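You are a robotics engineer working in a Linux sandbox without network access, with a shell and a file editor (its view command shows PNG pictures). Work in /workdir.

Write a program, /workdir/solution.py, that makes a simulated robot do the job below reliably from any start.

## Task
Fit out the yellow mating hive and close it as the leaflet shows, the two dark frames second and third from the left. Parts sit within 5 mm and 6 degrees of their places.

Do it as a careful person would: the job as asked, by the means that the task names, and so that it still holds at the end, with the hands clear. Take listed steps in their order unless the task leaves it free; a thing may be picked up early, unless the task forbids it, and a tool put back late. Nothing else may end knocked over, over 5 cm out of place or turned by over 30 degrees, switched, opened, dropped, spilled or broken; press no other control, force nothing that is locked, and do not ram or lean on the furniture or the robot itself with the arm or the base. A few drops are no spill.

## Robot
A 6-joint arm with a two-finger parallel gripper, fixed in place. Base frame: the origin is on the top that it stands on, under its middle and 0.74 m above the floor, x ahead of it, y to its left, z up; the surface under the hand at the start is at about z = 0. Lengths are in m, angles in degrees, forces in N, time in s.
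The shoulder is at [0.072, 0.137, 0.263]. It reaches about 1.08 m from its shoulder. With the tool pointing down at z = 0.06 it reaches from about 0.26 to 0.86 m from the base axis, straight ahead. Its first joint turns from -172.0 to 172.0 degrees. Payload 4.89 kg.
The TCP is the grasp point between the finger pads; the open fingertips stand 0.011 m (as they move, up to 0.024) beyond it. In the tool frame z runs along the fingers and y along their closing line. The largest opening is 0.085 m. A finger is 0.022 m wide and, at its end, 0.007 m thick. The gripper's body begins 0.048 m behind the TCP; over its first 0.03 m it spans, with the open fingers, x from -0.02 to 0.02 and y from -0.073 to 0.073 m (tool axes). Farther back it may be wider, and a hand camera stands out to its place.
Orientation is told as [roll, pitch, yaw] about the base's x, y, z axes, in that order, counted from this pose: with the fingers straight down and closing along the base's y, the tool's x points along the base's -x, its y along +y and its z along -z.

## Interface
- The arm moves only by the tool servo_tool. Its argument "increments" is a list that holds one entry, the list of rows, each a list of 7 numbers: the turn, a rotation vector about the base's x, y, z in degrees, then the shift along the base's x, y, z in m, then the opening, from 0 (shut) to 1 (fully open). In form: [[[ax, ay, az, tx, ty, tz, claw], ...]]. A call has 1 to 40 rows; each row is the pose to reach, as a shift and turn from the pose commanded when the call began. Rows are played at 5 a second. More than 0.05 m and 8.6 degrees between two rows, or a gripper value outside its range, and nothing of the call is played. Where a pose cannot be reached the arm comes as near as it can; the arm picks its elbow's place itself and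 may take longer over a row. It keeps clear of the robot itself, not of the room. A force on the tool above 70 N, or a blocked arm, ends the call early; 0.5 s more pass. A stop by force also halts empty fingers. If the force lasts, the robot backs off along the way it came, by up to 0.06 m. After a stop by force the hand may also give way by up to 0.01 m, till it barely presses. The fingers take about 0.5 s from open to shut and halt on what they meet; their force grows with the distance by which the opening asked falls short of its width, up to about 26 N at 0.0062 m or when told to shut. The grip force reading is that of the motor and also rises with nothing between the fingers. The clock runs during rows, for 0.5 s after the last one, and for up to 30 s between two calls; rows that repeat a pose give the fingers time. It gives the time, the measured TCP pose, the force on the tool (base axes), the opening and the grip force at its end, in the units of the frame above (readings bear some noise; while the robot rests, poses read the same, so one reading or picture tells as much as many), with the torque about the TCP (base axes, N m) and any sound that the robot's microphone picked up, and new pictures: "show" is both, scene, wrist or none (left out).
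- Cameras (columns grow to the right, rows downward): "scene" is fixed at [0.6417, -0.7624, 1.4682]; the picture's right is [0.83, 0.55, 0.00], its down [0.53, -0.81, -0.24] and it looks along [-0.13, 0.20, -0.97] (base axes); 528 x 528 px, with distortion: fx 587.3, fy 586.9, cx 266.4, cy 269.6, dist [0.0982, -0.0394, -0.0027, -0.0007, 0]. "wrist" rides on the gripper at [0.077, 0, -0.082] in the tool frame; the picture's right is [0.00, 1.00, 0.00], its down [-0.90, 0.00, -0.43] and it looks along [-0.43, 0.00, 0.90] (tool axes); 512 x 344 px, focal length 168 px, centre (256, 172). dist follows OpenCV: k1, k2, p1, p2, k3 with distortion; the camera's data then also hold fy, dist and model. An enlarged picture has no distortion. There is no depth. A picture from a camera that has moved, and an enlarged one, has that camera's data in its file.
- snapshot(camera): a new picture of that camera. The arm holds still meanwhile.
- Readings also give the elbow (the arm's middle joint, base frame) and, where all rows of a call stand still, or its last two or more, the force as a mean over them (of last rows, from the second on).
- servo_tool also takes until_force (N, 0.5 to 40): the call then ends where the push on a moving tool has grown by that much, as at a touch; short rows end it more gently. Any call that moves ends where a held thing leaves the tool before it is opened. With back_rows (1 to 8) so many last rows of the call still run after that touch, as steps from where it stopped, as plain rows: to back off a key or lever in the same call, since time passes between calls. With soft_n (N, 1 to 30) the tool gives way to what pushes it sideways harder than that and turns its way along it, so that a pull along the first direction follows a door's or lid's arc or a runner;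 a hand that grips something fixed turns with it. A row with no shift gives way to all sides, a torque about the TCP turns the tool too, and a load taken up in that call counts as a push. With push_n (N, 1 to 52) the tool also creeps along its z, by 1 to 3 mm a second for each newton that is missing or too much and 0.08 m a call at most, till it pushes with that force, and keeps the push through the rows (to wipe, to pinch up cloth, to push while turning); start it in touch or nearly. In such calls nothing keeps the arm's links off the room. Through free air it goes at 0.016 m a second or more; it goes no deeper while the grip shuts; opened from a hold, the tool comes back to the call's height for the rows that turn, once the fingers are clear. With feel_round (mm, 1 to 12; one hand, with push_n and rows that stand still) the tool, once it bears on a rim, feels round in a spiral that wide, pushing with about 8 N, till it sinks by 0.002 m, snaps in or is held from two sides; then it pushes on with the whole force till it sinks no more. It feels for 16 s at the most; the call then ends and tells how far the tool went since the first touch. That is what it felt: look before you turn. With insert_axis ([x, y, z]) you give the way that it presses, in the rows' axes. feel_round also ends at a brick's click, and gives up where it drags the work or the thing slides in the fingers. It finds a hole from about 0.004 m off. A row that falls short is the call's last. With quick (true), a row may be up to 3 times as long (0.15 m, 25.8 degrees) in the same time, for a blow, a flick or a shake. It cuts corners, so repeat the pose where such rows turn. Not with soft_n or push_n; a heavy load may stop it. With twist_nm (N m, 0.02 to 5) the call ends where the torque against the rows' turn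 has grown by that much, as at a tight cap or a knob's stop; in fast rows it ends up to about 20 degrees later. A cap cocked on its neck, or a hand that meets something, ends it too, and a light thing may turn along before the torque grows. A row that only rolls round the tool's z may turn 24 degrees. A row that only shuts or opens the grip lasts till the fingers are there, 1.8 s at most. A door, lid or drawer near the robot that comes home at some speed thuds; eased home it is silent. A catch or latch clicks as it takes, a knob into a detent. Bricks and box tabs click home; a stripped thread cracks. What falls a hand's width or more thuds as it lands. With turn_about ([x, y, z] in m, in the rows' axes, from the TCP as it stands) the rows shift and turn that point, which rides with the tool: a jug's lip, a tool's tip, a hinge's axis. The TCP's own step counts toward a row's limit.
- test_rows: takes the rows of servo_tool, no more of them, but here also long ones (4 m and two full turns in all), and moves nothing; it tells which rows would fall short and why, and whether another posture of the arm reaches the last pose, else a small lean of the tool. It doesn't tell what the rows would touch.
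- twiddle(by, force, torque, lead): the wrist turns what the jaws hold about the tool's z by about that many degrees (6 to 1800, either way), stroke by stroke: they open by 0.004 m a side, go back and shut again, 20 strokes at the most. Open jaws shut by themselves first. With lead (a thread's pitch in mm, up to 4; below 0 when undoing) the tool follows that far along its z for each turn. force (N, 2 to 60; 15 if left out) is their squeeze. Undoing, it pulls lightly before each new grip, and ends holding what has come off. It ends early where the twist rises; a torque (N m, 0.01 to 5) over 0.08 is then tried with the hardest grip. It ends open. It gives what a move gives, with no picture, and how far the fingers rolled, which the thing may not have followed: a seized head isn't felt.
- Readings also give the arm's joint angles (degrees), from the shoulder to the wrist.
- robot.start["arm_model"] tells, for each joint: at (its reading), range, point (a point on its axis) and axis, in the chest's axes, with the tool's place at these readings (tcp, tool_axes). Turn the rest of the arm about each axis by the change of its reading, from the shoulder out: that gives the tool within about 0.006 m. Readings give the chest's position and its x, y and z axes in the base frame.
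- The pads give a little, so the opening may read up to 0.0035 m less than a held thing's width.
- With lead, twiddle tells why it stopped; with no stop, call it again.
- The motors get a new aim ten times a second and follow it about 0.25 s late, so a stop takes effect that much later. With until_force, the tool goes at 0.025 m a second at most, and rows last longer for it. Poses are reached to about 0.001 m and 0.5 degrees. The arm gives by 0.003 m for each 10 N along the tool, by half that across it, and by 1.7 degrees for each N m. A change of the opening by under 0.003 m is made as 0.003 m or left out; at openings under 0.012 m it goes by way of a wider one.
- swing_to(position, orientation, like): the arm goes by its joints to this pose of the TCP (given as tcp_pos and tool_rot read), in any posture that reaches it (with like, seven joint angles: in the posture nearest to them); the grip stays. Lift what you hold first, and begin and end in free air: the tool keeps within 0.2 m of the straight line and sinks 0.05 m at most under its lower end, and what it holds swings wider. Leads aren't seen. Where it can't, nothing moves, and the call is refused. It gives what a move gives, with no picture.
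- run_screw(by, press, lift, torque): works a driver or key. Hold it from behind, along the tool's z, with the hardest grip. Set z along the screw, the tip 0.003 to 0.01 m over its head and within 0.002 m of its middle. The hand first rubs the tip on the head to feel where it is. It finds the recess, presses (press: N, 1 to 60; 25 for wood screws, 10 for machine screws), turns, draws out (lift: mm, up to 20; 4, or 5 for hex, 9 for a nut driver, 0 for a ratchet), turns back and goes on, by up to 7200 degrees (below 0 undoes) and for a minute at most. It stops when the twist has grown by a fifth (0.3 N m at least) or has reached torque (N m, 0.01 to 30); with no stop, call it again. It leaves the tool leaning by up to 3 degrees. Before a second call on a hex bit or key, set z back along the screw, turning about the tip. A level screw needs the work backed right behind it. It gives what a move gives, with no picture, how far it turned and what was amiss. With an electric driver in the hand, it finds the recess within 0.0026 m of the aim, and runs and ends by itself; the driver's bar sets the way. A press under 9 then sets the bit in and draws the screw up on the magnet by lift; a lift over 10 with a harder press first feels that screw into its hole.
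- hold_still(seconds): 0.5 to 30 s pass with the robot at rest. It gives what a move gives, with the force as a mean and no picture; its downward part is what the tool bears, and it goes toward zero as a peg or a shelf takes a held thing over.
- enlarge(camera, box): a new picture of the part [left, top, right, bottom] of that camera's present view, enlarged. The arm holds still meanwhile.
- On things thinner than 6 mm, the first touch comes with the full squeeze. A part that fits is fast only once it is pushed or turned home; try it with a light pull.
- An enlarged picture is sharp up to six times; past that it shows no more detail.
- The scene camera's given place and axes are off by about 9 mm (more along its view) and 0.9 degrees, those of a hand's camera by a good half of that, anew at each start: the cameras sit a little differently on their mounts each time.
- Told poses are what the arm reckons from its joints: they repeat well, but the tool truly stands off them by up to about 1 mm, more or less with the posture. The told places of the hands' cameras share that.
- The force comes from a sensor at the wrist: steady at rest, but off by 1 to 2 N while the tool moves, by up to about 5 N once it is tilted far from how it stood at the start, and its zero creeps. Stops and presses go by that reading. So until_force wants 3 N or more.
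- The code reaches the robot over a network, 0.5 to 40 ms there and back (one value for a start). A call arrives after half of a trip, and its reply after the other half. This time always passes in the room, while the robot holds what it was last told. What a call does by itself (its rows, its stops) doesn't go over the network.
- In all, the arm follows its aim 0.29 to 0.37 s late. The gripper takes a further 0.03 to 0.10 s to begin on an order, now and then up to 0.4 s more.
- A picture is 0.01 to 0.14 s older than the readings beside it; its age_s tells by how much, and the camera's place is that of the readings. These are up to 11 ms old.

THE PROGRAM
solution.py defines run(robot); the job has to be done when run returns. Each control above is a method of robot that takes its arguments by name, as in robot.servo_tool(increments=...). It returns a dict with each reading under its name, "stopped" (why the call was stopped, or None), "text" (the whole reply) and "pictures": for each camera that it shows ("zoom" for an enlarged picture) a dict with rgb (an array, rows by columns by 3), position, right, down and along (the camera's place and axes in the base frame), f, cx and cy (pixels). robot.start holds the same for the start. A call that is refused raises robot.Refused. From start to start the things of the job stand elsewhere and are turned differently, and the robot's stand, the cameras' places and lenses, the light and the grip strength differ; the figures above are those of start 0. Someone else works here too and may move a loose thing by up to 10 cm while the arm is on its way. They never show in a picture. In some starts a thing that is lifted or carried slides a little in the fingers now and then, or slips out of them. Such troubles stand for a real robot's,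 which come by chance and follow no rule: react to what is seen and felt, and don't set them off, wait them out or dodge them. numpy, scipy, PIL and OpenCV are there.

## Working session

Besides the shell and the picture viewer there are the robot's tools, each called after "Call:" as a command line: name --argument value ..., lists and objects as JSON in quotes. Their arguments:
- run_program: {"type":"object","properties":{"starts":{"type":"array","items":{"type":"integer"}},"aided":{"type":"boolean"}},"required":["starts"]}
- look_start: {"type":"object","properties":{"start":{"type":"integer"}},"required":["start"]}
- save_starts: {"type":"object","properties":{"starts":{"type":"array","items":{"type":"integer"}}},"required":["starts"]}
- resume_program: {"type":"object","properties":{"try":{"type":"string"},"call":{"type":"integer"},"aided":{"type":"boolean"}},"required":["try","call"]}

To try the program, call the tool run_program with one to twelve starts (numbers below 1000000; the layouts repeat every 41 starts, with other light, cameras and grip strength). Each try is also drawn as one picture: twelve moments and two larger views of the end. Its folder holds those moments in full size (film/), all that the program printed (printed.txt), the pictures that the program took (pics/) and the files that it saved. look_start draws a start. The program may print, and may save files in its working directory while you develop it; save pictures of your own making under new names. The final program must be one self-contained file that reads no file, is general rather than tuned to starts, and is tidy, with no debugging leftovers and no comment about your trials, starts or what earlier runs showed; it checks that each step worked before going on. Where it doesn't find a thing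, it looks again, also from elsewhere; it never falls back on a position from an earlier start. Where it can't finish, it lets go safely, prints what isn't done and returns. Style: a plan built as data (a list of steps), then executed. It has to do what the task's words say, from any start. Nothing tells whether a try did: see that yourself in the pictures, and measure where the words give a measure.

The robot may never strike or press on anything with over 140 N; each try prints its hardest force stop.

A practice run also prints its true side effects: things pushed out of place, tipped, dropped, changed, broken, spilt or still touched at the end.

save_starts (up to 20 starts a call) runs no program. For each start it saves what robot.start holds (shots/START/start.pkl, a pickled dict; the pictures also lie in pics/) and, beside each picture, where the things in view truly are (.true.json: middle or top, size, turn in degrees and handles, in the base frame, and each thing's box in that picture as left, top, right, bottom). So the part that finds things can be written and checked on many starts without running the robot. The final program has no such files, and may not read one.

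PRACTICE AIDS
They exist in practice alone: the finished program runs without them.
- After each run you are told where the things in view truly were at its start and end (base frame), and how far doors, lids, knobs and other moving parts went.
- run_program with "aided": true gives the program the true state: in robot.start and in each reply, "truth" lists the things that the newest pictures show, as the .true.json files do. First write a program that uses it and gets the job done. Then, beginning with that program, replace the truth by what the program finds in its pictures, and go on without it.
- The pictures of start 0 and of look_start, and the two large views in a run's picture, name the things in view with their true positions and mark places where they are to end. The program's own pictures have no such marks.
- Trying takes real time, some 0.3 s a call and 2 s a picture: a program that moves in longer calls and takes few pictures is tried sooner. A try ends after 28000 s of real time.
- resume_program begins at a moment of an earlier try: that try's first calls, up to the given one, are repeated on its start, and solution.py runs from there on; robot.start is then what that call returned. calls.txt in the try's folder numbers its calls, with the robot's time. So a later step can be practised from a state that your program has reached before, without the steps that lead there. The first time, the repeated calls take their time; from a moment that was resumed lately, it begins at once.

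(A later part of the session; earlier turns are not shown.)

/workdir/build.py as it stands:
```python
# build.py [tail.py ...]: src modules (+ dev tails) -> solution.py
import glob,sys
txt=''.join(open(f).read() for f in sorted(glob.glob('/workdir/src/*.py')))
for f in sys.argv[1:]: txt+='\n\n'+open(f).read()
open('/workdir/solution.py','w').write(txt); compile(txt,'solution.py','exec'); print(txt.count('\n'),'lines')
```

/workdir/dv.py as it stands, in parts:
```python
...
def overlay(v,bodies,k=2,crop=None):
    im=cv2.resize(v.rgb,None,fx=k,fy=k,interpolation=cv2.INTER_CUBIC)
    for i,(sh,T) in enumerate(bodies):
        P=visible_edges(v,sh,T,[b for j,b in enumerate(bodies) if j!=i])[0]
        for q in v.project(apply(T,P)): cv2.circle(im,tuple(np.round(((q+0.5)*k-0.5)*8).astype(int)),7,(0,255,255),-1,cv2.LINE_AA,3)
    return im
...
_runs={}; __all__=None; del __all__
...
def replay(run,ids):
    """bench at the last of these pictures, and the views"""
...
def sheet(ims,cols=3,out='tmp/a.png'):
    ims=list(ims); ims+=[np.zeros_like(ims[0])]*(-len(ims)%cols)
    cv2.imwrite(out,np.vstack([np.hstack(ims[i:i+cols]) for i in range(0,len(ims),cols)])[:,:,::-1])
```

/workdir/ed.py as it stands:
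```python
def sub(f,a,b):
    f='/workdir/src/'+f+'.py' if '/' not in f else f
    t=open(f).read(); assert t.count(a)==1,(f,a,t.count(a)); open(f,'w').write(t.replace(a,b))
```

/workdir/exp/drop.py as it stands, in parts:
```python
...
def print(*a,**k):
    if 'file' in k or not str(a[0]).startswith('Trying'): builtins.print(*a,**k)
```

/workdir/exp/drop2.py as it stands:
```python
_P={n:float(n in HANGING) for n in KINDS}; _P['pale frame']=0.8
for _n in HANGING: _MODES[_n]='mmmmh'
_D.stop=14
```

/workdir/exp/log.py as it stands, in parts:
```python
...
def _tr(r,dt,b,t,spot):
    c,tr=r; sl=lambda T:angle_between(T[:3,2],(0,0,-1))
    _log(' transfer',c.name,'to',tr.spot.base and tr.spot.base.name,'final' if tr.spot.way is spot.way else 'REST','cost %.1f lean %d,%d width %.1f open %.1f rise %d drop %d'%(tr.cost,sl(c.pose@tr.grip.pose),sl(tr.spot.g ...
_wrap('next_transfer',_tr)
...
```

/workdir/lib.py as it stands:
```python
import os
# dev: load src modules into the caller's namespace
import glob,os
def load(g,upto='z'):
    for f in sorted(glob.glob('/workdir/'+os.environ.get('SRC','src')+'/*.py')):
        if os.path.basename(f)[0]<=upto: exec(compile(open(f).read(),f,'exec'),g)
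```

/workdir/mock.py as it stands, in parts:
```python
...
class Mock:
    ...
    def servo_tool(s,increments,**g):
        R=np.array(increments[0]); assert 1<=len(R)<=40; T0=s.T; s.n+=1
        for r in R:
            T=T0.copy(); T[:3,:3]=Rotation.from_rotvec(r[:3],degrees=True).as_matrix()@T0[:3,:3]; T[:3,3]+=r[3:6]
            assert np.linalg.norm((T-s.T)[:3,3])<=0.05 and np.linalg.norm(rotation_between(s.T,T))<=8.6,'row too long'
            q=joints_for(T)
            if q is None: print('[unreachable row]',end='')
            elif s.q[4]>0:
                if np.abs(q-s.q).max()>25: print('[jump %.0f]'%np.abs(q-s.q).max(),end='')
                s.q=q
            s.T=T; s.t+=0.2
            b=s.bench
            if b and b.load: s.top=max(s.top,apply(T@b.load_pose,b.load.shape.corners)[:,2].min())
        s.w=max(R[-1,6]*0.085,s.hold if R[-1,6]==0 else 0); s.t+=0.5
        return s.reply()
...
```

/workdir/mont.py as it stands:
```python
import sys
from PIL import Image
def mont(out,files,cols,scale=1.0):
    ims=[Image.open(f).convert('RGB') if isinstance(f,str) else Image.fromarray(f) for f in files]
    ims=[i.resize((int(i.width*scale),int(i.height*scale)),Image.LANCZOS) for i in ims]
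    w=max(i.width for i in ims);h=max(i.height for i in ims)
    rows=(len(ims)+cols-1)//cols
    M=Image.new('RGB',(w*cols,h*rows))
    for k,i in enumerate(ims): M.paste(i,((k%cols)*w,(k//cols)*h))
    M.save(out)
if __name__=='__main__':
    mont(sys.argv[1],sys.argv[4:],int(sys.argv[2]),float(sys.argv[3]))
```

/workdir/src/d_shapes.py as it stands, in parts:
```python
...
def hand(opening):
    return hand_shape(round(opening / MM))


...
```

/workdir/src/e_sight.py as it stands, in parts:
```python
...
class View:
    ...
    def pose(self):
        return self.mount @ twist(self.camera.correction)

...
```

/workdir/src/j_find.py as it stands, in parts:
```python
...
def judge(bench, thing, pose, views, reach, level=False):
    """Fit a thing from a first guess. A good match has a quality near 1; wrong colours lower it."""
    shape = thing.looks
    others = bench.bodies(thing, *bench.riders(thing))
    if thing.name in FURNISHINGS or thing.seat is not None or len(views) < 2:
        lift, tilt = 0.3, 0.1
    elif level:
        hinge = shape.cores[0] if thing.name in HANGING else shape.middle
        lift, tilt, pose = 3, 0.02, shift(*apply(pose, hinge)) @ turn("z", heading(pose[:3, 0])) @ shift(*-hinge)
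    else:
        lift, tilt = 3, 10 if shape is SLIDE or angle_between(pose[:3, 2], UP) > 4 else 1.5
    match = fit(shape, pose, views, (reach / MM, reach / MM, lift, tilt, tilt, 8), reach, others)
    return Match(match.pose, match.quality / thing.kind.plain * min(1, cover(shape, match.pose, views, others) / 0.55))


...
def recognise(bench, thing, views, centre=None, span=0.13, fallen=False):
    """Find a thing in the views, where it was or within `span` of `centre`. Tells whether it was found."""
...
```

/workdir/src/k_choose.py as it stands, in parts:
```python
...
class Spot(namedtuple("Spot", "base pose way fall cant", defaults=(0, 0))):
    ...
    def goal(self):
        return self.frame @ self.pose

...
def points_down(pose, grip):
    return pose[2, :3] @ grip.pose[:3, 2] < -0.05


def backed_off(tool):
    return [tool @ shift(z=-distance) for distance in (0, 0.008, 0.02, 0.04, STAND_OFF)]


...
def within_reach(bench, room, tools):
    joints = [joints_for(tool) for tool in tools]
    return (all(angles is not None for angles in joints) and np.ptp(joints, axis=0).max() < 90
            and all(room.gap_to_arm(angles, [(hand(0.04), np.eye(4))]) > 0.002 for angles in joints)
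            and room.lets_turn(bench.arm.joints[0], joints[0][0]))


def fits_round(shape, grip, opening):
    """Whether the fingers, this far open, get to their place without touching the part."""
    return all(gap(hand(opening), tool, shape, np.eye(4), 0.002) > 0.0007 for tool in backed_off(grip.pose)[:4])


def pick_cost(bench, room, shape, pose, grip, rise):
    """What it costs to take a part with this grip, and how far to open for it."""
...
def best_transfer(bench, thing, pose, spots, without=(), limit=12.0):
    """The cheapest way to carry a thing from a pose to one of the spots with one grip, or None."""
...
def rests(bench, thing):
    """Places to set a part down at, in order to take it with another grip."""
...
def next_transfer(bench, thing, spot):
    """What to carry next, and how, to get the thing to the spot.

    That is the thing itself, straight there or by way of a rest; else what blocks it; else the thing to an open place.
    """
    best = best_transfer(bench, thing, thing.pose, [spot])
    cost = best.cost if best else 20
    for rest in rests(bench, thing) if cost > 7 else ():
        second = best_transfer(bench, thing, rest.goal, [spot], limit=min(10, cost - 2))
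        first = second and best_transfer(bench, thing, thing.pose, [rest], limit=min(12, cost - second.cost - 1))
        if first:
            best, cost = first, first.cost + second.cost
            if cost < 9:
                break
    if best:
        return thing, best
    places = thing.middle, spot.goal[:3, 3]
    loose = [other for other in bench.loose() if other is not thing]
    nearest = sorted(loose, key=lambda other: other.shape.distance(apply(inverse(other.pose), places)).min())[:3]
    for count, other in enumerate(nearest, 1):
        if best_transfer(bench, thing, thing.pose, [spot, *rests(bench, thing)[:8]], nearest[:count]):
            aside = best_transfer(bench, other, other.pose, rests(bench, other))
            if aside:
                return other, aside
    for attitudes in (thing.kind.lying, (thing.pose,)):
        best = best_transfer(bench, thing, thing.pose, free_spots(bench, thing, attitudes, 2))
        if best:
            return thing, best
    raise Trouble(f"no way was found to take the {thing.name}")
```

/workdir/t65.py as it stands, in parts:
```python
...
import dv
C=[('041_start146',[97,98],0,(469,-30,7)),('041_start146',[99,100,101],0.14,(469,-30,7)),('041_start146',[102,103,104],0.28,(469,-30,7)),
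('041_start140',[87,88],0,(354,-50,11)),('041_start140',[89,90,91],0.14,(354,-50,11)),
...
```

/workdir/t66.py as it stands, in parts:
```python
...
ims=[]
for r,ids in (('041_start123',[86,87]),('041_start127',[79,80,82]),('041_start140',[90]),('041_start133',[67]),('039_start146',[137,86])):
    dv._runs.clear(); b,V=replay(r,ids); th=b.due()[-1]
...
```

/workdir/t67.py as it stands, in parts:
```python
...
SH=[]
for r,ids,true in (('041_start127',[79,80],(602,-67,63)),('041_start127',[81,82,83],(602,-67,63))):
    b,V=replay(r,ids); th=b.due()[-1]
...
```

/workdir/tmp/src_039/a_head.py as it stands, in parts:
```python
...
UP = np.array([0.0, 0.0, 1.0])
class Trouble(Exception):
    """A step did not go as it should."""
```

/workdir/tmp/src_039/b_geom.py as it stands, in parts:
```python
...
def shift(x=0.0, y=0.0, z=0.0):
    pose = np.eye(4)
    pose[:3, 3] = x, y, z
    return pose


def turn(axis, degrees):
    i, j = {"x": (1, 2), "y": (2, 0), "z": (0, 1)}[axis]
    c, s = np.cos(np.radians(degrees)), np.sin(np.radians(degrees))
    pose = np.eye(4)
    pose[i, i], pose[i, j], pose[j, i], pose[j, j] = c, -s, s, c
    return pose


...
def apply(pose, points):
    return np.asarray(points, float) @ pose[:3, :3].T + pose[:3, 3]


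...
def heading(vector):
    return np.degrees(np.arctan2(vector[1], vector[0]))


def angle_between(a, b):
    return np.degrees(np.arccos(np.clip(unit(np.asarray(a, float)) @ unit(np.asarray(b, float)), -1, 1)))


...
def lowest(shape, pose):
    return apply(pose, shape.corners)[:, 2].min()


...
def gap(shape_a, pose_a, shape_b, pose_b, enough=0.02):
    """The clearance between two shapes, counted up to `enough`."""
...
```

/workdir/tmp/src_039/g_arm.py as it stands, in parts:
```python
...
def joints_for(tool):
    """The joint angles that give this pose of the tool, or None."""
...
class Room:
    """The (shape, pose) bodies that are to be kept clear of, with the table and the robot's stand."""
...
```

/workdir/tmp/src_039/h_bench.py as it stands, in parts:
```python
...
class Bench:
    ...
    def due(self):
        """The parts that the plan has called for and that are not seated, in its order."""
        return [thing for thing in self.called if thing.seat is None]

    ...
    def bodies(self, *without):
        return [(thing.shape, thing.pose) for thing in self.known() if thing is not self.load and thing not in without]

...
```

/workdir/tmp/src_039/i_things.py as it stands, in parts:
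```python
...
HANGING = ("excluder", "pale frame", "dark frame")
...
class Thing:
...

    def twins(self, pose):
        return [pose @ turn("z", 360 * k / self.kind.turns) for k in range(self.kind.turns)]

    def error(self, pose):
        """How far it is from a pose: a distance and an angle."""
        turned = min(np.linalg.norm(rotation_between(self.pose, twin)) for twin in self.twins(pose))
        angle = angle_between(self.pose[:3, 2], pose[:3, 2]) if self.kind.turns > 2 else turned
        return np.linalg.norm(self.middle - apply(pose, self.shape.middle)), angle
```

```bash
cd /workdir && grep -n 'home' src/*.py | grep -v leaflet; cat > t69.py <<'EOF'
from dv import *
import dv
def report(b,th):
    room=Room(b.bodies(th)); print(th.name,(th.middle*1e3).round(),'axes z-comp',th.pose[2,:3].round(2))
    P=[(i,g,pick_cost(b,room,th.shape,th.pose,g,0.11)) for i,g in enumerate(th.kind.grips) if points_down(th.pose,g) and joints_for(th.pose@g.pose) is not None]
    ok=[(i,g,c) for i,g,c in P if c[0]<9]; print(len(P),'reachable',len(ok),'pickable')
    for i,g,c in ok[:14]: print('  ',i,'at',(g.pose[:3,3]*1e3).round(),'z',g.pose[:3,2].round(2),'y',g.pose[:3,1].round(2),'slant %.0f cost %.1f'%(angle_between((th.pose@g.pose)[:3,2],-UP),c[0]))
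    t=time.time()
    try:
        o,tr=next_transfer(b,th,th.spot); print('->',o.name,'cost %.1f'%tr.cost,(tr.spot.goal[:3,3]*1e3).round(),tr.spot.goal[2,:3].round(2),'final' if tr.spot.way is th.spot.way else 'rest','%.0fs'%(time.time()-t))
    except Trouble as e: print(e,'%.0fs'%(time.time()-t))
if __name__=='__main__':
  for r,ids,span in (('041_start133',[70,71,72],0),('041_start127',[81,82,83],0.14),('041_start123',[86,87],0),('041_start140',[89,90,91],0.14),('041_start146',[99,100,101],0.14),('039_start146',[86,87],0)):
    dv._runs.clear(); b,V=replay(r,ids); th=b.due()[-1]; th.tried_grips=[]
    print('==',r,recognise(b,th,V,th.middle,span+0.08 if span else 0.13,True)); report(b,th)
EOF
python t69.py
```

```text
src/i_things.py:105:        self.pose = self.home = self.seat = self.spot = None
src/j_find.py:247:        thing.home = thing.pose
src/k_choose.py:181:        homes = [other.home for other in bench.things if other.name == thing.name and other.home is not None]
src/k_choose.py:182:        return ([Spot(None, home, [(0, 0, 100)], 4) for home in homes if room.gap_to(thing.shape, home) > 0.004]
== 041_start133 True
excluder [ 546. -171.   34.] axes z-comp [-0.88  0.47 -0.11]
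175 reachable 0 pickable
no way was found to take the excluder 11s
== 041_start127 True
dark frame [604. -70.  62.] axes z-comp [-0.53 -0.83  0.15]
264 reachable 6 pickable
   511 at [-20. -63.  82.] z [ 1. -0. -0.] y [-0. -0. -1.] slant 58 cost 0.6
   513 at [-19. -60.  82.] z [ 0.97 -0.26 -0.  ] y [-0. -0. -1.] slant 73 cost 0.2
   521 at [-23. -63.  82.] z [ 1. -0. -0.] y [-0. -0. -1.] slant 58 cost 0.4
   523 at [-22. -59.  82.] z [ 0.97 -0.26 -0.  ] y [-0. -0. -1.] slant 73 cost 0.1
   524 at [-22. -67.  82.] z [ 0.97  0.26 -0.  ] y [0. 0. 1.] slant 43 cost 0.2
   525 at [-22. -67.  82.] z [ 0.97  0.26 -0.  ] y [-0. -0. -1.] slant 43 cost 0.2
-> dark frame cost 7.8 [ 290. -245.   38.] [-0.41 -0.    0.91] rest 9s
== 041_start123 True
dark frame [ 194. -337.  111.] axes z-comp [-0.07  0.66  0.75]
109 reachable 26 pickable
   95 at [ -0.  32. 100.] z [ 0.   -0.53 -0.85] y [-1. -0.  0.] slant 10 cost 0.0
   109 at [ -0.  34. 102.] z [ 0.   -0.53 -0.85] y [-1. -0.  0.] slant 10 cost 0.0
   123 at [ -0.  35. 104.] z [ 0.   -0.53 -0.85] y [-1. -0.  0.] slant 10 cost 0.0
   183 at [-0. 16. 73.] z [ 0.   -0.87  0.5 ] y [-1. -0.  0.] slant 79 cost 0.0
   185 at [-0. 18. 77.] z [ 0.   -0.97  0.26] y [-1. -0.  0.] slant 64 cost 0.0
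   187 at [-0. 19. 82.] z [ 0. -1.  0.] y [-1. -0.  0.] slant 49 cost 0.0
   189 at [-0. 18. 87.] z [ 0.   -0.97 -0.26] y [-1. -0.  0.] slant 34 cost 0.0
   191 at [-0. 16. 91.] z [ 0.   -0.87 -0.5 ] y [-1. -0.  0.] slant 19 cost 0.0
   193 at [-0. 13. 95.] z [ 0.   -0.71 -0.71] y [-1. -0.  0.] slant 6 cost 0.0
   231 at [-0. 66. 73.] z [ 0.   -0.87  0.5 ] y [-1. -0.  0.] slant 79 cost 0.0
   233 at [-0. 68. 77.] z [ 0.   -0.97  0.26] y [-1. -0.  0.] slant 64 cost 0.0
   235 at [-0. 69. 82.] z [ 0. -1.  0.] y [-1. -0.  0.] slant 49 cost 0.0
   237 at [-0. 68. 87.] z [ 0.   -0.97 -0.26] y [-1. -0.  0.] slant 34 cost 0.0
   239 at [-0. 66. 91.] z [ 0.   -0.87 -0.5 ] y [-1. -0.  0.] slant 19 cost 0.0
-> dark frame cost 5.0 [ 429. -312.   23.] [-0. -0.  1.] final 1s
== 041_start140 True
dark frame [354. -49.  10.] axes z-comp [-1.   -0.03 -0.08]
138 reachable 5 pickable
   510 at [-20. -63.  82.] z [ 1. -0. -0.] y [0. 0. 1.] slant 5 cost 0.6
   512 at [-19. -60.  82.] z [ 0.97 -0.26 -0.  ] y [0. 0. 1.] slant 17 cost 3.6
   520 at [-23. -63.  82.] z [ 1. -0. -0.] y [0. 0. 1.] slant 5 cost 0.1
   522 at [-22. -59.  82.] z [ 0.97 -0.26 -0.  ] y [0. 0. 1.] slant 17 cost 0.4
   524 at [-22. -67.  82.] z [ 0.97  0.26 -0.  ] y [0. 0. 1.] slant 14 cost 0.3
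-> dark frame cost 6.9 [ 266. -276.   38.] [-0.41 -0.    0.91] rest 4s
== 041_start146 True
dark frame [469. -30.   7.] axes z-comp [-1.   -0.    0.02]
40 reachable 8 pickable
   510 at [-20. -63.  82.] z [ 1. -0. -0.] y [0. 0. 1.] slant 1 cost 1.0
   511 at [-20. -63.  82.] z [ 1. -0. -0.] y [-0. -0. -1.] slant 1 cost 1.0
   520 at [-23. -63.  82.] z [ 1. -0. -0.] y [0. 0. 1.] slant 1 cost 0.2
   521 at [-23. -63.  82.] z [ 1. -0. -0.] y [-0. -0. -1.] slant 1 cost 0.2
   523 at [-22. -59.  82.] z [ 0.97 -0.26 -0.  ] y [-0. -0. -1.] slant 15 cost 0.8
   524 at [-22. -67.  82.] z [ 0.97  0.26 -0.  ] y [0. 0. 1.] slant 15 cost 0.7
   525 at [-22. -67.  82.] z [ 0.97  0.26 -0.  ] y [-0. -0. -1.] slant 15 cost 0.7
   527 at [-21. -56.  82.] z [ 0.87 -0.5  -0.  ] y [-0. -0. -1.] slant 30 cost 2.6
-> dark frame cost 7.9 [ 301. -234.   39.] [-0.41 -0.    0.91] rest 7s
== 039_start146 True
pale frame [465. -46.  12.] axes z-comp [-1.   -0.05  0.06]
180 reachable 5 pickable
   531 at [-20.  63.  82.] z [ 1. -0. -0.] y [-0. -0. -1.] slant 5 cost 0.2
   534 at [-19.  60.  82.] z [ 0.97  0.26 -0.  ] y [0. 0. 1.] slant 13 cost 0.4
   540 at [-23.  63.  82.] z [ 1. -0. -0.] y [0. 0. 1.] slant 5 cost 1.3
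   541 at [-23.  63.  82.] z [ 1. -0. -0.] y [-0. -0. -1.] slant 5 cost 0.1
   544 at [-22.  59.  82.] z [ 0.97  0.26 -0.  ] y [0. 0. 1.] slant 13 cost 0.2
-> pale frame cost 4.4 [ 352. -183.   47.] [-0.59  0.    0.81] rest 63s
```

```bash
cd /workdir && cat > t70.py <<'EOF'
from t69 import *
b,V=replay('041_start133',[70,71,72]); th=b.due()[-1]; th.tried_grips=[]
recognise(b,th,V,th.middle,0.13,True); room=Room(b.bodies(th))
sheet([overlay(v,[(th.shape,th.pose)],1) for v in V],3)
nm={id(t.shape):t.name for t in b.things}
for i,g in enumerate(th.kind.grips):
    tool=th.pose@g.pose
    if points_down(th.pose,g) and joints_for(tool) is not None:
        gaps=[(round(1e3*min(gap(hand(g.width+0.005),t,*bd,0.007) for t in backed_off(tool)),1),nm[id(bd[0])]) for bd in b.bodies(th)]
        tab=1e3*lowest(hand(g.width+0.005),tool)
        if min(gaps)[0]>-3 and tab>-3: print(i,(g.pose[:3,3]*1e3).round(),g.pose[:3,2].round(2),g.pose[:3,1].round(1),min(gaps),'table %.0f'%tab,fits_round(th.shape,g,g.width+0.003),within_reach(b,room,[tool,backed_off(tool)[-1],shift(z=.11)@tool]))
EOF
python t70.py
```

```text
530 [-22.  63.  88.] [ 1. -0. -0.] [0. 0. 1.] (np.float64(-1.1), 'frame rack') table 50 True True
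531 [-22.  63.  88.] [ 1. -0. -0.] [-0. -0. -1.] (np.float64(-1.1), 'frame rack') table 50 True True
534 [-21.  59.  88.] [ 0.97  0.26 -0.  ] [0. 0. 1.] (np.float64(-0.5), 'frame rack') table 49 True True
540 [-25.  63.  88.] [ 1. -0. -0.] [0. 0. 1.] (np.float64(-1.1), 'frame rack') table 52 True True
541 [-25.  63.  88.] [ 1. -0. -0.] [-0. -0. -1.] (np.float64(-1.1), 'frame rack') table 52 True True
544 [-24.  58.  88.] [ 0.97  0.26 -0.  ] [0. 0. 1.] (np.float64(-0.3), 'frame rack') table 51 True True
```

View /workdir/tmp/a.png

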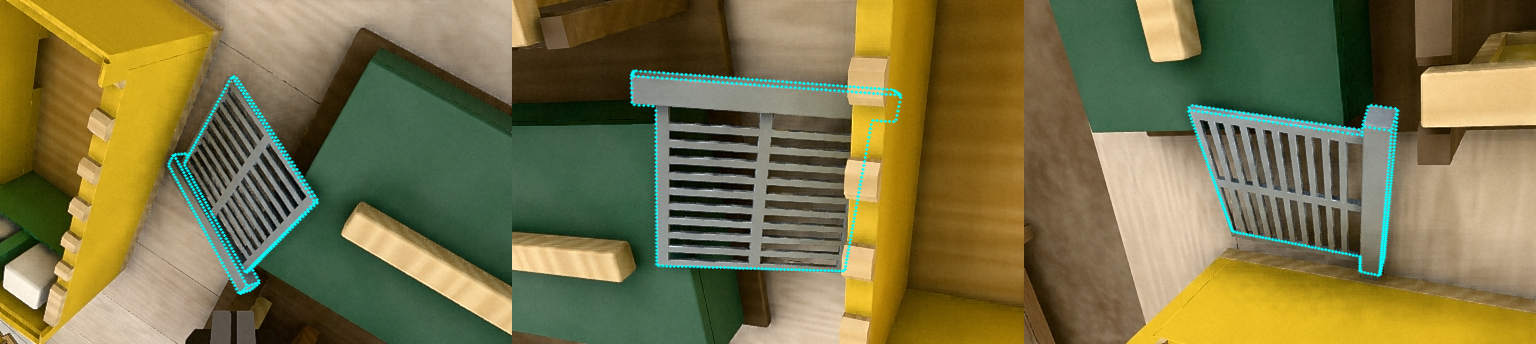

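```bash
cd /workdir && cat > tmp/e79.py <<'EOF'
from ed import sub
sub('i_things','''        self.pose = self.home = self.seat = self.spot = None
''','''        self.pose = self.home = self.seat = self.spot = None
''')
sub('i_things','''    def twins(self, pose):''','''    def levelled(self, pose):
        """The pose set upright, about the top bar if it hangs by one."""
        hinge = self.shape.cores[0] if self.name in HANGING else self.shape.middle
        return shift(*apply(pose, hinge)) @ turn("z", heading(pose[:3, 0])) @ shift(*-hinge)

    def twins(self, pose):''')
sub('j_find','''        hinge = shape.cores[0] if thing.name in HANGING else shape.middle
        lift, tilt, pose = 3, 0.02, shift(*apply(pose, hinge)) @ turn("z", heading(pose[:3, 0])) @ shift(*-hinge)
''','''        lift, tilt, pose = 3, 0.02, thing.levelled(pose)
''')
sub('j_find','''        thing.home = thing.pose
''','''        thing.home = thing.levelled(thing.pose)
''')
sub('k_choose','''        homes = [other.home for other in bench.things if other.name == thing.name and other.home is not None]
''','''        homes = [other.home @ shift(*other.shape.cores[0] - thing.shape.cores[0]) for other in bench.things
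                 if other.name in HANGING and other.home is not None]
''')
sub('k_choose','''            aside = best_transfer(bench, other, other.pose, rests(bench, other))
''','''            elsewhere = [rest for rest in rests(bench, other) if other.error(rest.goal)[0] > 0.04]
            aside = best_transfer(bench, other, other.pose, elsewhere)
''')
EOF
PYTHONPATH=. python tmp/e79.py && python build.py && awk 'length>120' src/*.py; cat mk.sh; (python t48.py src 1 038_start100 038_start103 039_start146 > tmp/r1.txt 2>&1 &) ; python t48.py tmp/src_039 1 038_start100 038_start103 039_start146; sleep 20; cat tmp/r1.txt
```

```text
2007 lines
# mk.sh "starts a" "starts b": the mock on two cores
export OMP_NUM_THREADS=1 OPENBLAS_NUM_THREADS=1; M=${M:-mock.py}
(timeout 570 python $M $1 > tmp/m1.txt 2>&1 & timeout 570 python $M $2 > tmp/m2.txt 2>&1; wait); cut -c1-${W:-330} tmp/m1.txt tmp/m2.txt | tail -40
038_start100 cand 1.14/0.95 cork 1.01/1.01 crow 1.20/1.17 dark 1.49/1.37 slid 1.09/0.98 excl 1.33/1.23 feed 1.18/1.14 hive 1.28/0.80 leaf 1.13/1.05 pale 1.32/1.06 cage 0.84/0.77 roof 1.12/1.05 4.9s
038_start103 cand 1.16/1.05 cork 1.13/1.12 crow 1.22/1.21 dark 1.33/0.84 slid 1.25/1.23 excl 1.53/1.49 feed 1.19/1.16 hive 1.28/0.90 leaf 1.19/1.12 pale 1.29/1.07 cage 0.86/0.84 roof 1.18/1.17 3.9s
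039_start146 cand 1.05/0.90 dark 1.35/1.00 slid 1.23/1.21 excl 1.46/1.34 feed 1.28/1.28 hive 1.29/1.09 pale 1.12/0.01 roof 1.05/1.01 3.8s
038_start100 cand 1.13/0.95 cork 1.01/1.01 crow 1.19/1.17 dark 1.48/1.38 slid 1.09/0.98 excl 1.33/1.23 feed 1.18/1.14 hive 1.28/0.80 leaf 1.13/1.05 pale 1.33/1.06 cage 0.82/0.74 roof 1.12/1.05 4.5s
038_start103 cand 1.16/1.05 cork 1.12/1.11 crow 1.20/1.19 dark 1.32/0.84 slid 1.25/1.24 excl 1.53/1.49 feed 1.19/1.16 hive 1.28/0.90 leaf 1.19/1.12 pale 1.29/1.07 cage 0.81/0.80 roof 1.18/1.17 2.9s
039_start146 cand 1.05/0.90 dark 1.33/1.02 slid 1.23/1.21 excl 1.46/1.34 feed 1.28/1.27 hive 1.29/1.09 pale 1.12/0.01 roof 1.05/1.01 3.4s
```

```bash
cd /workdir && W=250 bash mk.sh "0 1" "8 18"
```

```text
0: L(0,0,-12) ent* 6.5(5,59,o12) exc 4.0(11,11,o7,d4) dar 3.6(31,31,o7) pal 4.2(0,0,o12,d4) pal 4.9(31,31,o12) OK robot 700s calls 222 pics 116 cpu 38s
1: L(40,10,-20) can# 0.0(0,0,o12)67s ent* 3.2(28,30,o12) exc 3.7(11,11,o7) pal 4.2(0,0,o12,d4) L(-34,-23,20) OK robot 779s calls 250 pics 127 cpu 104s
8: L(0,0,-24) ent* 2.8(1,29,o7) exc 4.0(11,11,o7,d4) pal 4.2(0,0,o12,d4) pal 3.5(31,31,o12) [high 211]L(0,0,24) OK robot 745s calls 237 pics 120 cpu 39s
18: L(90,80,-8) ent* 4.9(8,45,o4) exc 3.0(11,11,o7,d4) pal 4.2(0,0,o12,d4) L(-78,-92,8) OK robot 728s calls 230 pics 120 cpu 31s
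```

```bash
cd /workdir && cat > exp/drop3.py <<'EOF'
_install1=install
def install(b,name,*a):
    _install1(b,name,*a)
    if b.due(): raise Trouble('dev stop after failure')
EOF
cat exp/log.py | tail -40; python build.py exp/log.py exp/drop.py exp/drop2.py exp/drop3.py
```

```text
_wrap('make_palette',lambda r,dt,g:setattr(_D,'gains',g))
_Q=[]
_wrap('judge',lambda r,dt,*a,**k:_Q.append(r.quality))
_wrap('recognise',lambda r,dt,b,t,views,*a,**k:_log(' recognise',t.name,[v.id for v in views],r,'q',_f(_Q[:1]+sorted(_Q[1:])[::-1][:3],1,2),_f(t.middle,1e3,0) if t.pose is not None else None,_err(t),'%.0fs'%dt),lambda *a,**k:_Q.clear())
_F=[]
_wrap('fit',lambda r,dt,*a,**k:_F.append(r.quality))
_wrap('study_load',lambda r,dt,b,views:_log(' load',b.load.name,[v.id for v in views],'q',_f(_F[:1]+sorted(_F[1:])[::-1][:1],1,2),'moved',_f(apply(b.load_pose,b.load.shape.middle)-apply(_D.lp,b.load.shape.middle),1e3),_f(rotation_between(_D.lp,b.load_pose)),_err(b.load,b.arm.pose@b.load_pose)),lambda b,v:(_F.clear(),setattr(_D,'lp',b.load_pose)))
_wrap('calibrate',lambda r,dt,b,*v:_log(' calibrate',_f(b.camera.correction[:3],1e3),_f(np.degrees(b.camera.correction[3:]),1,2),_err(b.hive)))
def _tr(r,dt,b,t,spot):
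    c,tr=r; sl=lambda T:angle_between(T[:3,2],(0,0,-1))
    _log(' transfer',c.name,'to',tr.spot.base and tr.spot.base.name,'final' if tr.spot.way is spot.way else 'REST','cost %.1f lean %d,%d width %.1f open %.1f rise %d drop %d'%(tr.cost,sl(c.pose@tr.grip.pose),sl(tr.spot.goal@tr.grip.pose),tr.grip.width*1e3,tr.opening*1e3,tr.rise*1e3,tr.drop*1e3),'grip',_f(tr.grip.pose[:3,3],1e3),'%.0fs'%dt)
_wrap('next_transfer',_tr)
_wrap('take',None,lambda b,t,*a:setattr(_D,'last',t.name))
for _n in ('take','set_down','line_up','let_go','recover','locate','carry_leaflet','look_hive_over'):
    _wrap(_n,None,lambda b,*a,_n=_n,**k:_log(' >',_n,getattr(a[0],'name','') if a else ''))
_wrap('sits_well',lambda r,dt,b,t,tol:_log(' sits_well',t.name,r,'q',_f(_Q[-1:],1,2),'off',_f(t.error(t.spot.goal)[0],1e3),'%.1f'%t.error(t.spot.goal)[1],_err(t)))
_ti=Trouble.__init__
Trouble.__init__=lambda s,*a:(_ti(s,*a),_log(' TROUBLE',*a) if 'does not stay' not in a[0] else None)[0]
def run(robot):
    _D.f=open('log.txt','w'); robot=_Robot(robot); first=0
    if _D.resume:
        S=_pk.loads(_D.resume); robot.start=dict(robot.start,pictures=dict(wrist=dict(rgb=np.zeros((344,512,3)),f=S['focal']))); _D.n=S['n']; first=S['step']
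    b=_D.bench=Bench(robot)
    if _D.resume:
        for t,(n,p,s) in zip(b.things,S['things']): t.pose,t.seat=p,s
        for t,h in zip(b.things,S['homes']): t.home=h
        for i,st in zip(S['called'],[s for s in PLAN if s[1].__name__=='install']): b.things[i].spot=Spot(b.first(st[3]),*st[4:]); b.called.append(b.things[i])
        b.redraw_hive()
        b.camera.correction=S['corr']; b.camera.palette=make_palette(S['gains']); b.leaflet_home=S['home']; b.arm.opening=S['opening']
    def marked(i,st):
        def act(b,*a):
            if _D.stop is not None and i>=_D.stop and i<len(PLAN): raise Trouble('dev stop')
            _D.states.append(dict(_state(b),step=i)); _log('STEP',i,st[0]); globals()[st[1].__name__](b,*a)
        return (st[0],act,*st[2:])
    try:
        done=execute(b,[marked(i,s) for i,s in enumerate(PLAN)][first:])
        if execute(b,[marked(i+len(PLAN),s) for i,s in enumerate(TIDY_UP)]) and done: print('ALL DONE')
    except Exception: print(_tb.format_exc()[-900:])
    finally:
        _pk.dump((_D.views,_D.states),open('log.pkl','wb')); print('calls',_D.n,'pics',len(_D.views),'robot s %.0f real s %.0f'%(_D.t,_tm.time()-_D.t0))
2157 lines
```

Call:
run_program --starts '[146,123,148,140,127,133]' --aided true

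```text
start 146: the program ran to its end; ended at 1050 s after 385 calls; force stops 0; side effects: none; picture: runs/042_start146/film.png
truly, at the start (base frame, m): mating hive body middle [0.637, -0.046, 0.059], turned -49.0 degrees; pale wax frame middle [0.254, -0.28, 0.06], turned 44.0 degrees; dark comb frame middle [0.382, -0.153, 0.06], turned 44.0 degrees; dark comb frame middle [0.286, -0.248, 0.06], turned 44.0 degrees; pale wax frame middle [0.35, -0.185, 0.06], turned 44.0 degrees; pale wax frame middle [0.414, -0.122, 0.06], turned 44.0 degrees; bee candy block middle [0.68, 0.198, 0.053], turned 14.0 degrees; bee candy block middle [0.85, 0.266, 0.053], turned 56.0 degrees; entrance slide middle [0.886, 0.221, 0.025], turned -54.0 degrees; hive feeder middle [0.742, 0.117, 0.056], turned -133.0 degrees; queen excluder middle [0.318, -0.216, 0.057], turned 44.0 degrees; crown board middle [0.913, 0.102, 0.019], turned 44.0 degrees; queen cage middle [0.844, 0.158, 0.037], turned 55.0 degrees; feed hole cork middle [0.906, 0.391, 0.011], turned 66.0 degrees; hive roof middle [0.391, -0.389, 0.039], turned -122.0 degrees; feeder board middle [0.845, 0.173, 0.027], turned 44.0 degrees
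truly, at the end (base frame, m): mating hive body middle [0.638, -0.047, 0.059], turned -49.0 degrees; pale wax frame middle [0.682, -0.204, 0.039], turned 92.0 degrees; dark comb frame middle [0.608, 0.015, 0.068], turned 131.0 degrees; dark comb frame middle [0.629, -0.009, 0.068], turned -49.0 degrees; pale wax frame middle [0.588, 0.039, 0.068], turned 131.0 degrees; pale wax frame middle [0.414, -0.122, 0.06], turned 44.0 degrees; bee candy block middle [0.691, -0.119, 0.063], turned -50.0 degrees; bee candy block middle [0.731, -0.087, 0.063], turned -50.0 degrees; entrance slide middle [0.57, -0.059, 0.038], turned -49.0 degrees; hive feeder middle [0.711, -0.102, 0.062], turned 130.0 degrees; queen excluder middle [0.688, -0.078, 0.065], turned 131.0 degrees; crown board middle [0.913, 0.102, 0.019], turned 44.0 degrees; queen cage middle [0.844, 0.158, 0.037], turned 55.0 degrees; feed hole cork middle [0.906, 0.391, 0.011], turned 66.0 degrees; hive roof middle [0.39, -0.389, 0.039], turned -122.0 degrees
pale frame m FAILED no way was found to take the pale frame
Stopped: dev stop after failure. Not done: hang a pale frame fourth from the left; hang a pale frame fifth from the left; lay the crown board on, its big hole over the feeder; put the cork in the big hole; hang the queen cage in the small hole; put the roof on.
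calls 385 pics 143 robot s 1050 real s 2163

start 123: the program ran to its end; ended at 931 s after 355 calls; force stops 0; side effects: none; picture: runs/042_start123/film.png
truly, at the start (base frame, m): mating hive body middle [0.46, -0.33, 0.059], turned 0.0 degrees; pale wax frame middle [0.035, -0.322, 0.06], turned -5.0 degrees; dark comb frame middle [0.215, -0.337, 0.06], turned -5.0 degrees; dark comb frame middle [0.08, -0.326, 0.06], turned -5.0 degrees; pale wax frame middle [0.17, -0.334, 0.06], turned -5.0 degrees; pale wax frame middle [0.26, -0.341, 0.06], turned -5.0 degrees; bee candy block middle [0.842, -0.551, 0.053], turned 50.0 degrees; bee candy block middle [0.85, -0.267, 0.053], turned 89.0 degrees; entrance slide middle [0.859, -0.48, 0.014], turned 33.0 degrees; hive feeder middle [0.665, -0.348, 0.056], turned -157.0 degrees; queen excluder middle [0.125, -0.33, 0.057], turned -5.0 degrees; crown board middle [0.643, -0.524, 0.019], turned -161.0 degrees; queen cage middle [0.745, -0.295, 0.037], turned 34.0 degrees; feed hole cork middle [0.915, -0.357, 0.019], turned 179.0 degrees; hive roof middle [0.132, -0.506, 0.039], turned -5.0 degrees; mating hive leaflet middle [0.421, 0.024, 0.133], turned -12.0 degrees
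truly, at the end (base frame, m): mating hive body middle [0.462, -0.33, 0.059], turned 0.0 degrees; pale wax frame middle [0.036, -0.322, 0.06], turned -5.0 degrees; dark comb frame middle [0.134, -0.332, 0.064], turned -5.0 degrees; dark comb frame middle [0.081, -0.326, 0.06], turned -5.0 degrees; pale wax frame middle [0.17, -0.333, 0.06], turned -5.0 degrees; pale wax frame middle [0.26, -0.341, 0.06], turned -5.0 degrees; bee candy block middle [0.553, -0.285, 0.063], turned 0.0 degrees; bee candy block middle [0.553, -0.336, 0.063], turned 1.0 degrees; entrance slide middle [0.427, -0.39, 0.038], turned 0.0 degrees; hive feeder middle [0.552, -0.311, 0.062], turned -179.0 degrees; queen excluder middle [0.518, -0.311, 0.065], turned 0.0 degrees; crown board middle [0.643, -0.524, 0.019], turned -161.0 degrees; queen cage middle [0.745, -0.295, 0.037], turned 34.0 degrees; feed hole cork middle [0.915, -0.357, 0.019], turned 179.0 degrees; hive roof middle [0.132, -0.506, 0.039], turned -5.0 degrees
dark frame m FAILED the dark frame is not where it was
Stopped: dev stop after failure. Not done: hang a dark frame second from the left; hang a dark frame third from the left; hang a pale frame first from the left; hang a pale frame fourth from the left; hang a pale frame fifth from the left; lay the crown board on, its big hole over the feeder; put the cork in the big hole; hang the queen cage in the small hole; put the roof on.
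calls 355 pics 130 robot s 931 real s 1857

start 148: the program ran to its end; ended at 675 s after 244 calls; force stops 0; side effects: none; picture: runs/042_start148/film.png
truly, at the start (base frame, m): mating hive body middle [0.564, 0.024, 0.059], turned -74.0 degrees; pale wax frame middle [0.253, -0.287, 0.06], turned 48.0 degrees; dark comb frame middle [0.374, -0.153, 0.06], turned 48.0 degrees; dark comb frame middle [0.283, -0.253, 0.06], turned 48.0 degrees; pale wax frame middle [0.343, -0.187, 0.06], turned 48.0 degrees; pale wax frame middle [0.404, -0.12, 0.06], turned 48.0 degrees; bee candy block middle [0.716, 0.248, 0.053], turned 113.0 degrees; bee candy block middle [0.824, 0.146, 0.053], turned -47.0 degrees; entrance slide middle [0.858, 0.206, 0.024], turned -131.0 degrees; hive feeder middle [0.729, 0.145, 0.056], turned -127.0 degrees; queen excluder middle [0.313, -0.22, 0.057], turned 48.0 degrees; crown board middle [0.914, 0.111, 0.019], turned 45.0 degrees; queen cage middle [0.761, 0.273, 0.037], turned 83.0 degrees; feed hole cork middle [0.921, 0.382, 0.011], turned 137.0 degrees; hive roof middle [0.458, -0.321, 0.039], turned 48.0 degrees; mating hive leaflet middle [0.336, 0.287, 0.133], turned 52.0 degrees
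truly, at the end (base frame, m): mating hive body middle [0.565, 0.023, 0.059], turned -74.0 degrees; pale wax frame middle [0.253, -0.287, 0.06], turned 48.0 degrees; dark comb frame middle [0.373, -0.153, 0.06], turned 48.0 degrees; dark comb frame middle [0.283, -0.253, 0.06], turned 48.0 degrees; pale wax frame middle [0.343, -0.187, 0.06], turned 48.0 degrees; pale wax frame middle [0.403, -0.12, 0.06], turned 48.0 degrees; bee candy block middle [0.581, -0.065, 0.063], turned 106.0 degrees; bee candy block middle [0.632, -0.05, 0.063], turned -74.0 degrees; entrance slide middle [0.498, 0.04, 0.038], turned -74.0 degrees; hive feeder middle [0.608, -0.057, 0.062], turned -74.0 degrees; queen excluder middle [0.456, -0.023, 0.016], turned -22.0 degrees; crown board middle [0.914, 0.111, 0.019], turned 45.0 degrees; queen cage middle [0.761, 0.273, 0.037], turned 83.0 degrees; feed hole cork middle [0.921, 0.382, 0.011], turned 137.0 degrees; hive roof middle [0.457, -0.321, 0.039], turned 48.0 degrees
excluder m FAILED no way was found to take the excluder
Stopped: dev stop after failure. Not done: hang the excluder beside the feeder; hang a dark frame second from the left; hang a dark frame third from the left; hang a pale frame first from the left; hang a pale frame fourth from the left; hang a pale frame fifth from the left; lay the crown board on, its big hole over the feeder; put the cork in the big hole; hang the queen cage in the small hole; put the roof on.
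calls 244 pics 88 robot s 675 real s 1463

start 140: the program ran to its end; ended at 1140 s after 359 calls; force stops 0; side effects: nuc excluder on the floor; picture: runs/042_start140/film.png
truly, at the start (base frame, m): mating hive body middle [0.595, -0.09, 0.059], turned 60.0 degrees; pale wax frame middle [0.22, -0.323, 0.06], turned 46.0 degrees; dark comb frame middle [0.345, -0.193, 0.06], turned 46.0 degrees; dark comb frame middle [0.251, -0.291, 0.06], turned 46.0 degrees; pale wax frame middle [0.314, -0.226, 0.06], turned 46.0 degrees; pale wax frame middle [0.376, -0.161, 0.06], turned 46.0 degrees; bee candy block middle [0.805, 0.129, 0.053], turned 141.0 degrees; bee candy block middle [0.805, 0.238, 0.053], turned 143.0 degrees; entrance slide middle [0.695, 0.201, 0.014], turned -86.0 degrees; hive feeder middle [0.651, 0.127, 0.056], turned -120.0 degrees; queen excluder middle [0.283, -0.258, 0.057], turned 46.0 degrees; crown board middle [0.879, 0.076, 0.019], turned 45.0 degrees; queen cage middle [0.777, 0.285, 0.037], turned 28.0 degrees; feed hole cork middle [0.753, 0.376, 0.011], turned -37.0 degrees; hive roof middle [0.424, -0.363, 0.039], turned 46.0 degrees; blue t-shirt middle [0.553, 0.587, 0.037], its own corners (two of the hem, then the upper outer ends) [[0.595, 0.607, 0.005], [0.559, 0.565, 0.005], [0.496, 0.504, 0.005], [0.548, 0.656, 0.005]], the middle of its top edge [0.53, 0.567, 0.061], 19% lying open
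truly, at the end (base frame, m): mating hive body middle [0.597, -0.086, 0.059], turned 60.0 degrees; pale wax frame middle [0.22, -0.323, 0.06], turned 46.0 degrees; dark comb frame middle [0.345, -0.193, 0.06], turned 46.0 degrees; dark comb frame middle [0.252, -0.29, 0.06], turned 46.0 degrees; pale wax frame middle [0.314, -0.225, 0.06], turned 46.0 degrees; pale wax frame middle [0.376, -0.16, 0.06], turned 46.0 degrees; bee candy block middle [0.647, -0.013, 0.063], turned 60.0 degrees; bee candy block middle [0.603, 0.014, 0.063], turned 59.0 degrees; entrance slide middle [0.63, -0.147, 0.038], turned 60.0 degrees; hive feeder middle [0.626, 0.0, 0.062], turned -120.0 degrees; queen excluder middle [0.758, -0.456, -0.736], turned -132.0 degrees; crown board middle [0.879, 0.076, 0.019], turned 45.0 degrees; queen cage middle [0.777, 0.285, 0.037], turned 28.0 degrees; feed hole cork middle [0.753, 0.376, 0.011], turned -37.0 degrees; hive roof middle [0.424, -0.363, 0.039], turned 46.0 degrees
excluder m FAILED the excluder was not found
Stopped: dev stop after failure. Not done: hang the excluder beside the feeder; hang a dark frame second from the left; hang a dark frame third from the left; hang a pale frame first from the left; hang a pale frame fourth from the left; hang a pale frame fifth from the left; lay the crown board on, its big hole over the feeder; put the cork in the big hole; hang the queen cage in the small hole; put the roof on.
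calls 359 pics 144 robot s 1140 real s 2499

start 127: the program ran to its end; ended at 2401 s after 862 calls; force stops 0; side effects: none; picture: runs/042_start127/film.png
truly, at the start (base frame, m): mating hive body middle [0.633, -0.046, 0.059], turned 62.0 degrees; pale wax frame middle [0.24, -0.287, 0.06], turned 43.0 degrees; dark comb frame middle [0.373, -0.165, 0.06], turned 43.0 degrees; dark comb frame middle [0.273, -0.257, 0.06], turned 43.0 degrees; pale wax frame middle [0.339, -0.196, 0.06], turned 43.0 degrees; pale wax frame middle [0.406, -0.135, 0.06], turned 43.0 degrees; bee candy block middle [0.764, 0.26, 0.053], turned 23.0 degrees; bee candy block middle [0.788, 0.181, 0.053], turned 45.0 degrees; entrance slide middle [0.815, 0.3, 0.033], turned -41.0 degrees; hive feeder middle [0.713, 0.157, 0.056], turned 45.0 degrees; queen excluder middle [0.306, -0.226, 0.057], turned 43.0 degrees; crown board middle [0.921, 0.106, 0.019], turned 45.0 degrees; queen cage middle [0.809, 0.125, 0.037], turned 78.0 degrees; feed hole cork middle [0.733, 0.333, 0.011], turned -78.0 degrees; hive roof middle [0.441, -0.34, 0.039], turned 43.0 degrees; mating hive leaflet middle [0.321, 0.291, 0.133], turned 35.0 degrees
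truly, at the end (base frame, m): mating hive body middle [0.633, -0.045, 0.059], turned 62.0 degrees; pale wax frame middle [0.63, -0.013, 0.068], turned 61.0 degrees; dark comb frame middle [0.585, -0.095, 0.068], turned 62.0 degrees; dark comb frame middle [0.6, -0.068, 0.068], turned 62.0 degrees; pale wax frame middle [0.615, -0.041, 0.068], turned -118.0 degrees; pale wax frame middle [0.571, -0.121, 0.068], turned -119.0 degrees; bee candy block middle [0.635, 0.057, 0.063], turned 61.0 degrees; bee candy block middle [0.683, 0.031, 0.063], turned 62.0 degrees; entrance slide middle [0.669, -0.104, 0.038], turned 62.0 degrees; hive feeder middle [0.66, 0.043, 0.062], turned 62.0 degrees; queen excluder middle [0.644, 0.014, 0.065], turned 62.0 degrees; crown board middle [0.921, 0.106, 0.019], turned 45.0 degrees; queen cage middle [0.809, 0.125, 0.037], turned 78.0 degrees; feed hole cork middle [0.733, 0.333, 0.011], turned -78.0 degrees; hive roof middle [0.441, -0.341, 0.039], turned 43.0 degrees
Stopped: dev stop. Not done: lay the crown board on, its big hole over the feeder; put the cork in the big hole; hang the queen cage in the small hole; put the roof on.
calls 862 pics 274 robot s 2401 real s 4774

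start 133: the program ran to its end; ended at 1232 s after 416 calls; force stops 0; side effects: none; picture: runs/042_start133/film.png
truly, at the start (base frame, m): mating hive body middle [0.615, -0.034, 0.059], turned 133.0 degrees; pale wax frame middle [0.253, -0.29, 0.06], turned 48.0 degrees; dark comb frame middle [0.373, -0.156, 0.06], turned 48.0 degrees; dark comb frame middle [0.283, -0.256, 0.06], turned 48.0 degrees; pale wax frame middle [0.343, -0.189, 0.06], turned 48.0 degrees; pale wax frame middle [0.403, -0.122, 0.06], turned 48.0 degrees; bee candy block middle [0.845, 0.272, 0.053], turned 152.0 degrees; bee candy block middle [0.782, 0.187, 0.053], turned 45.0 degrees; entrance slide middle [0.868, 0.221, 0.032], turned 45.0 degrees; hive feeder middle [0.666, 0.173, 0.056], turned 103.0 degrees; queen excluder middle [0.313, -0.223, 0.057], turned 48.0 degrees; crown board middle [0.939, 0.151, 0.019], turned -138.0 degrees; queen cage middle [0.767, 0.309, 0.037], turned -4.0 degrees; feed hole cork middle [0.844, 0.346, 0.019], turned 24.0 degrees; hive roof middle [0.458, -0.323, 0.039], turned 48.0 degrees; feeder board middle [0.845, 0.18, 0.027], turned 45.0 degrees
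truly, at the end (base frame, m): mating hive body middle [0.612, -0.032, 0.059], turned 133.0 degrees; pale wax frame middle [0.253, -0.29, 0.06], turned 48.0 degrees; dark comb frame middle [0.373, -0.155, 0.06], turned 48.0 degrees; dark comb frame middle [0.626, -0.074, 0.115], turned -46.0 degrees; pale wax frame middle [0.343, -0.189, 0.06], turned 48.0 degrees; pale wax frame middle [0.402, -0.122, 0.06], turned 48.0 degrees; bee candy block middle [0.556, 0.037, 0.063], turned 133.0 degrees; bee candy block middle [0.519, 0.003, 0.063], turned -47.0 degrees; entrance slide middle [0.68, -0.017, 0.039], turned 133.0 degrees; hive feeder middle [0.538, 0.02, 0.062], turned 133.0 degrees; queen excluder middle [0.559, -0.005, 0.065], turned 133.0 degrees; crown board middle [0.939, 0.151, 0.019], turned -138.0 degrees; queen cage middle [0.767, 0.309, 0.037], turned -4.0 degrees; feed hole cork middle [0.844, 0.346, 0.019], turned 24.0 degrees; hive roof middle [0.458, -0.323, 0.039], turned 48.0 degrees
dark frame m FAILED the dark frame has moved
Stopped: dev stop after failure. Not done: hang a dark frame second from the left; hang a dark frame third from the left; hang a pale frame first from the left; hang a pale frame fourth from the left; hang a pale frame fifth from the left; lay the crown board on, its big hole over the feeder; put the cork in the big hole; hang the queen cage in the small hole; put the roof on.
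calls 416 pics 166 robot s 1232 real s 2453
```

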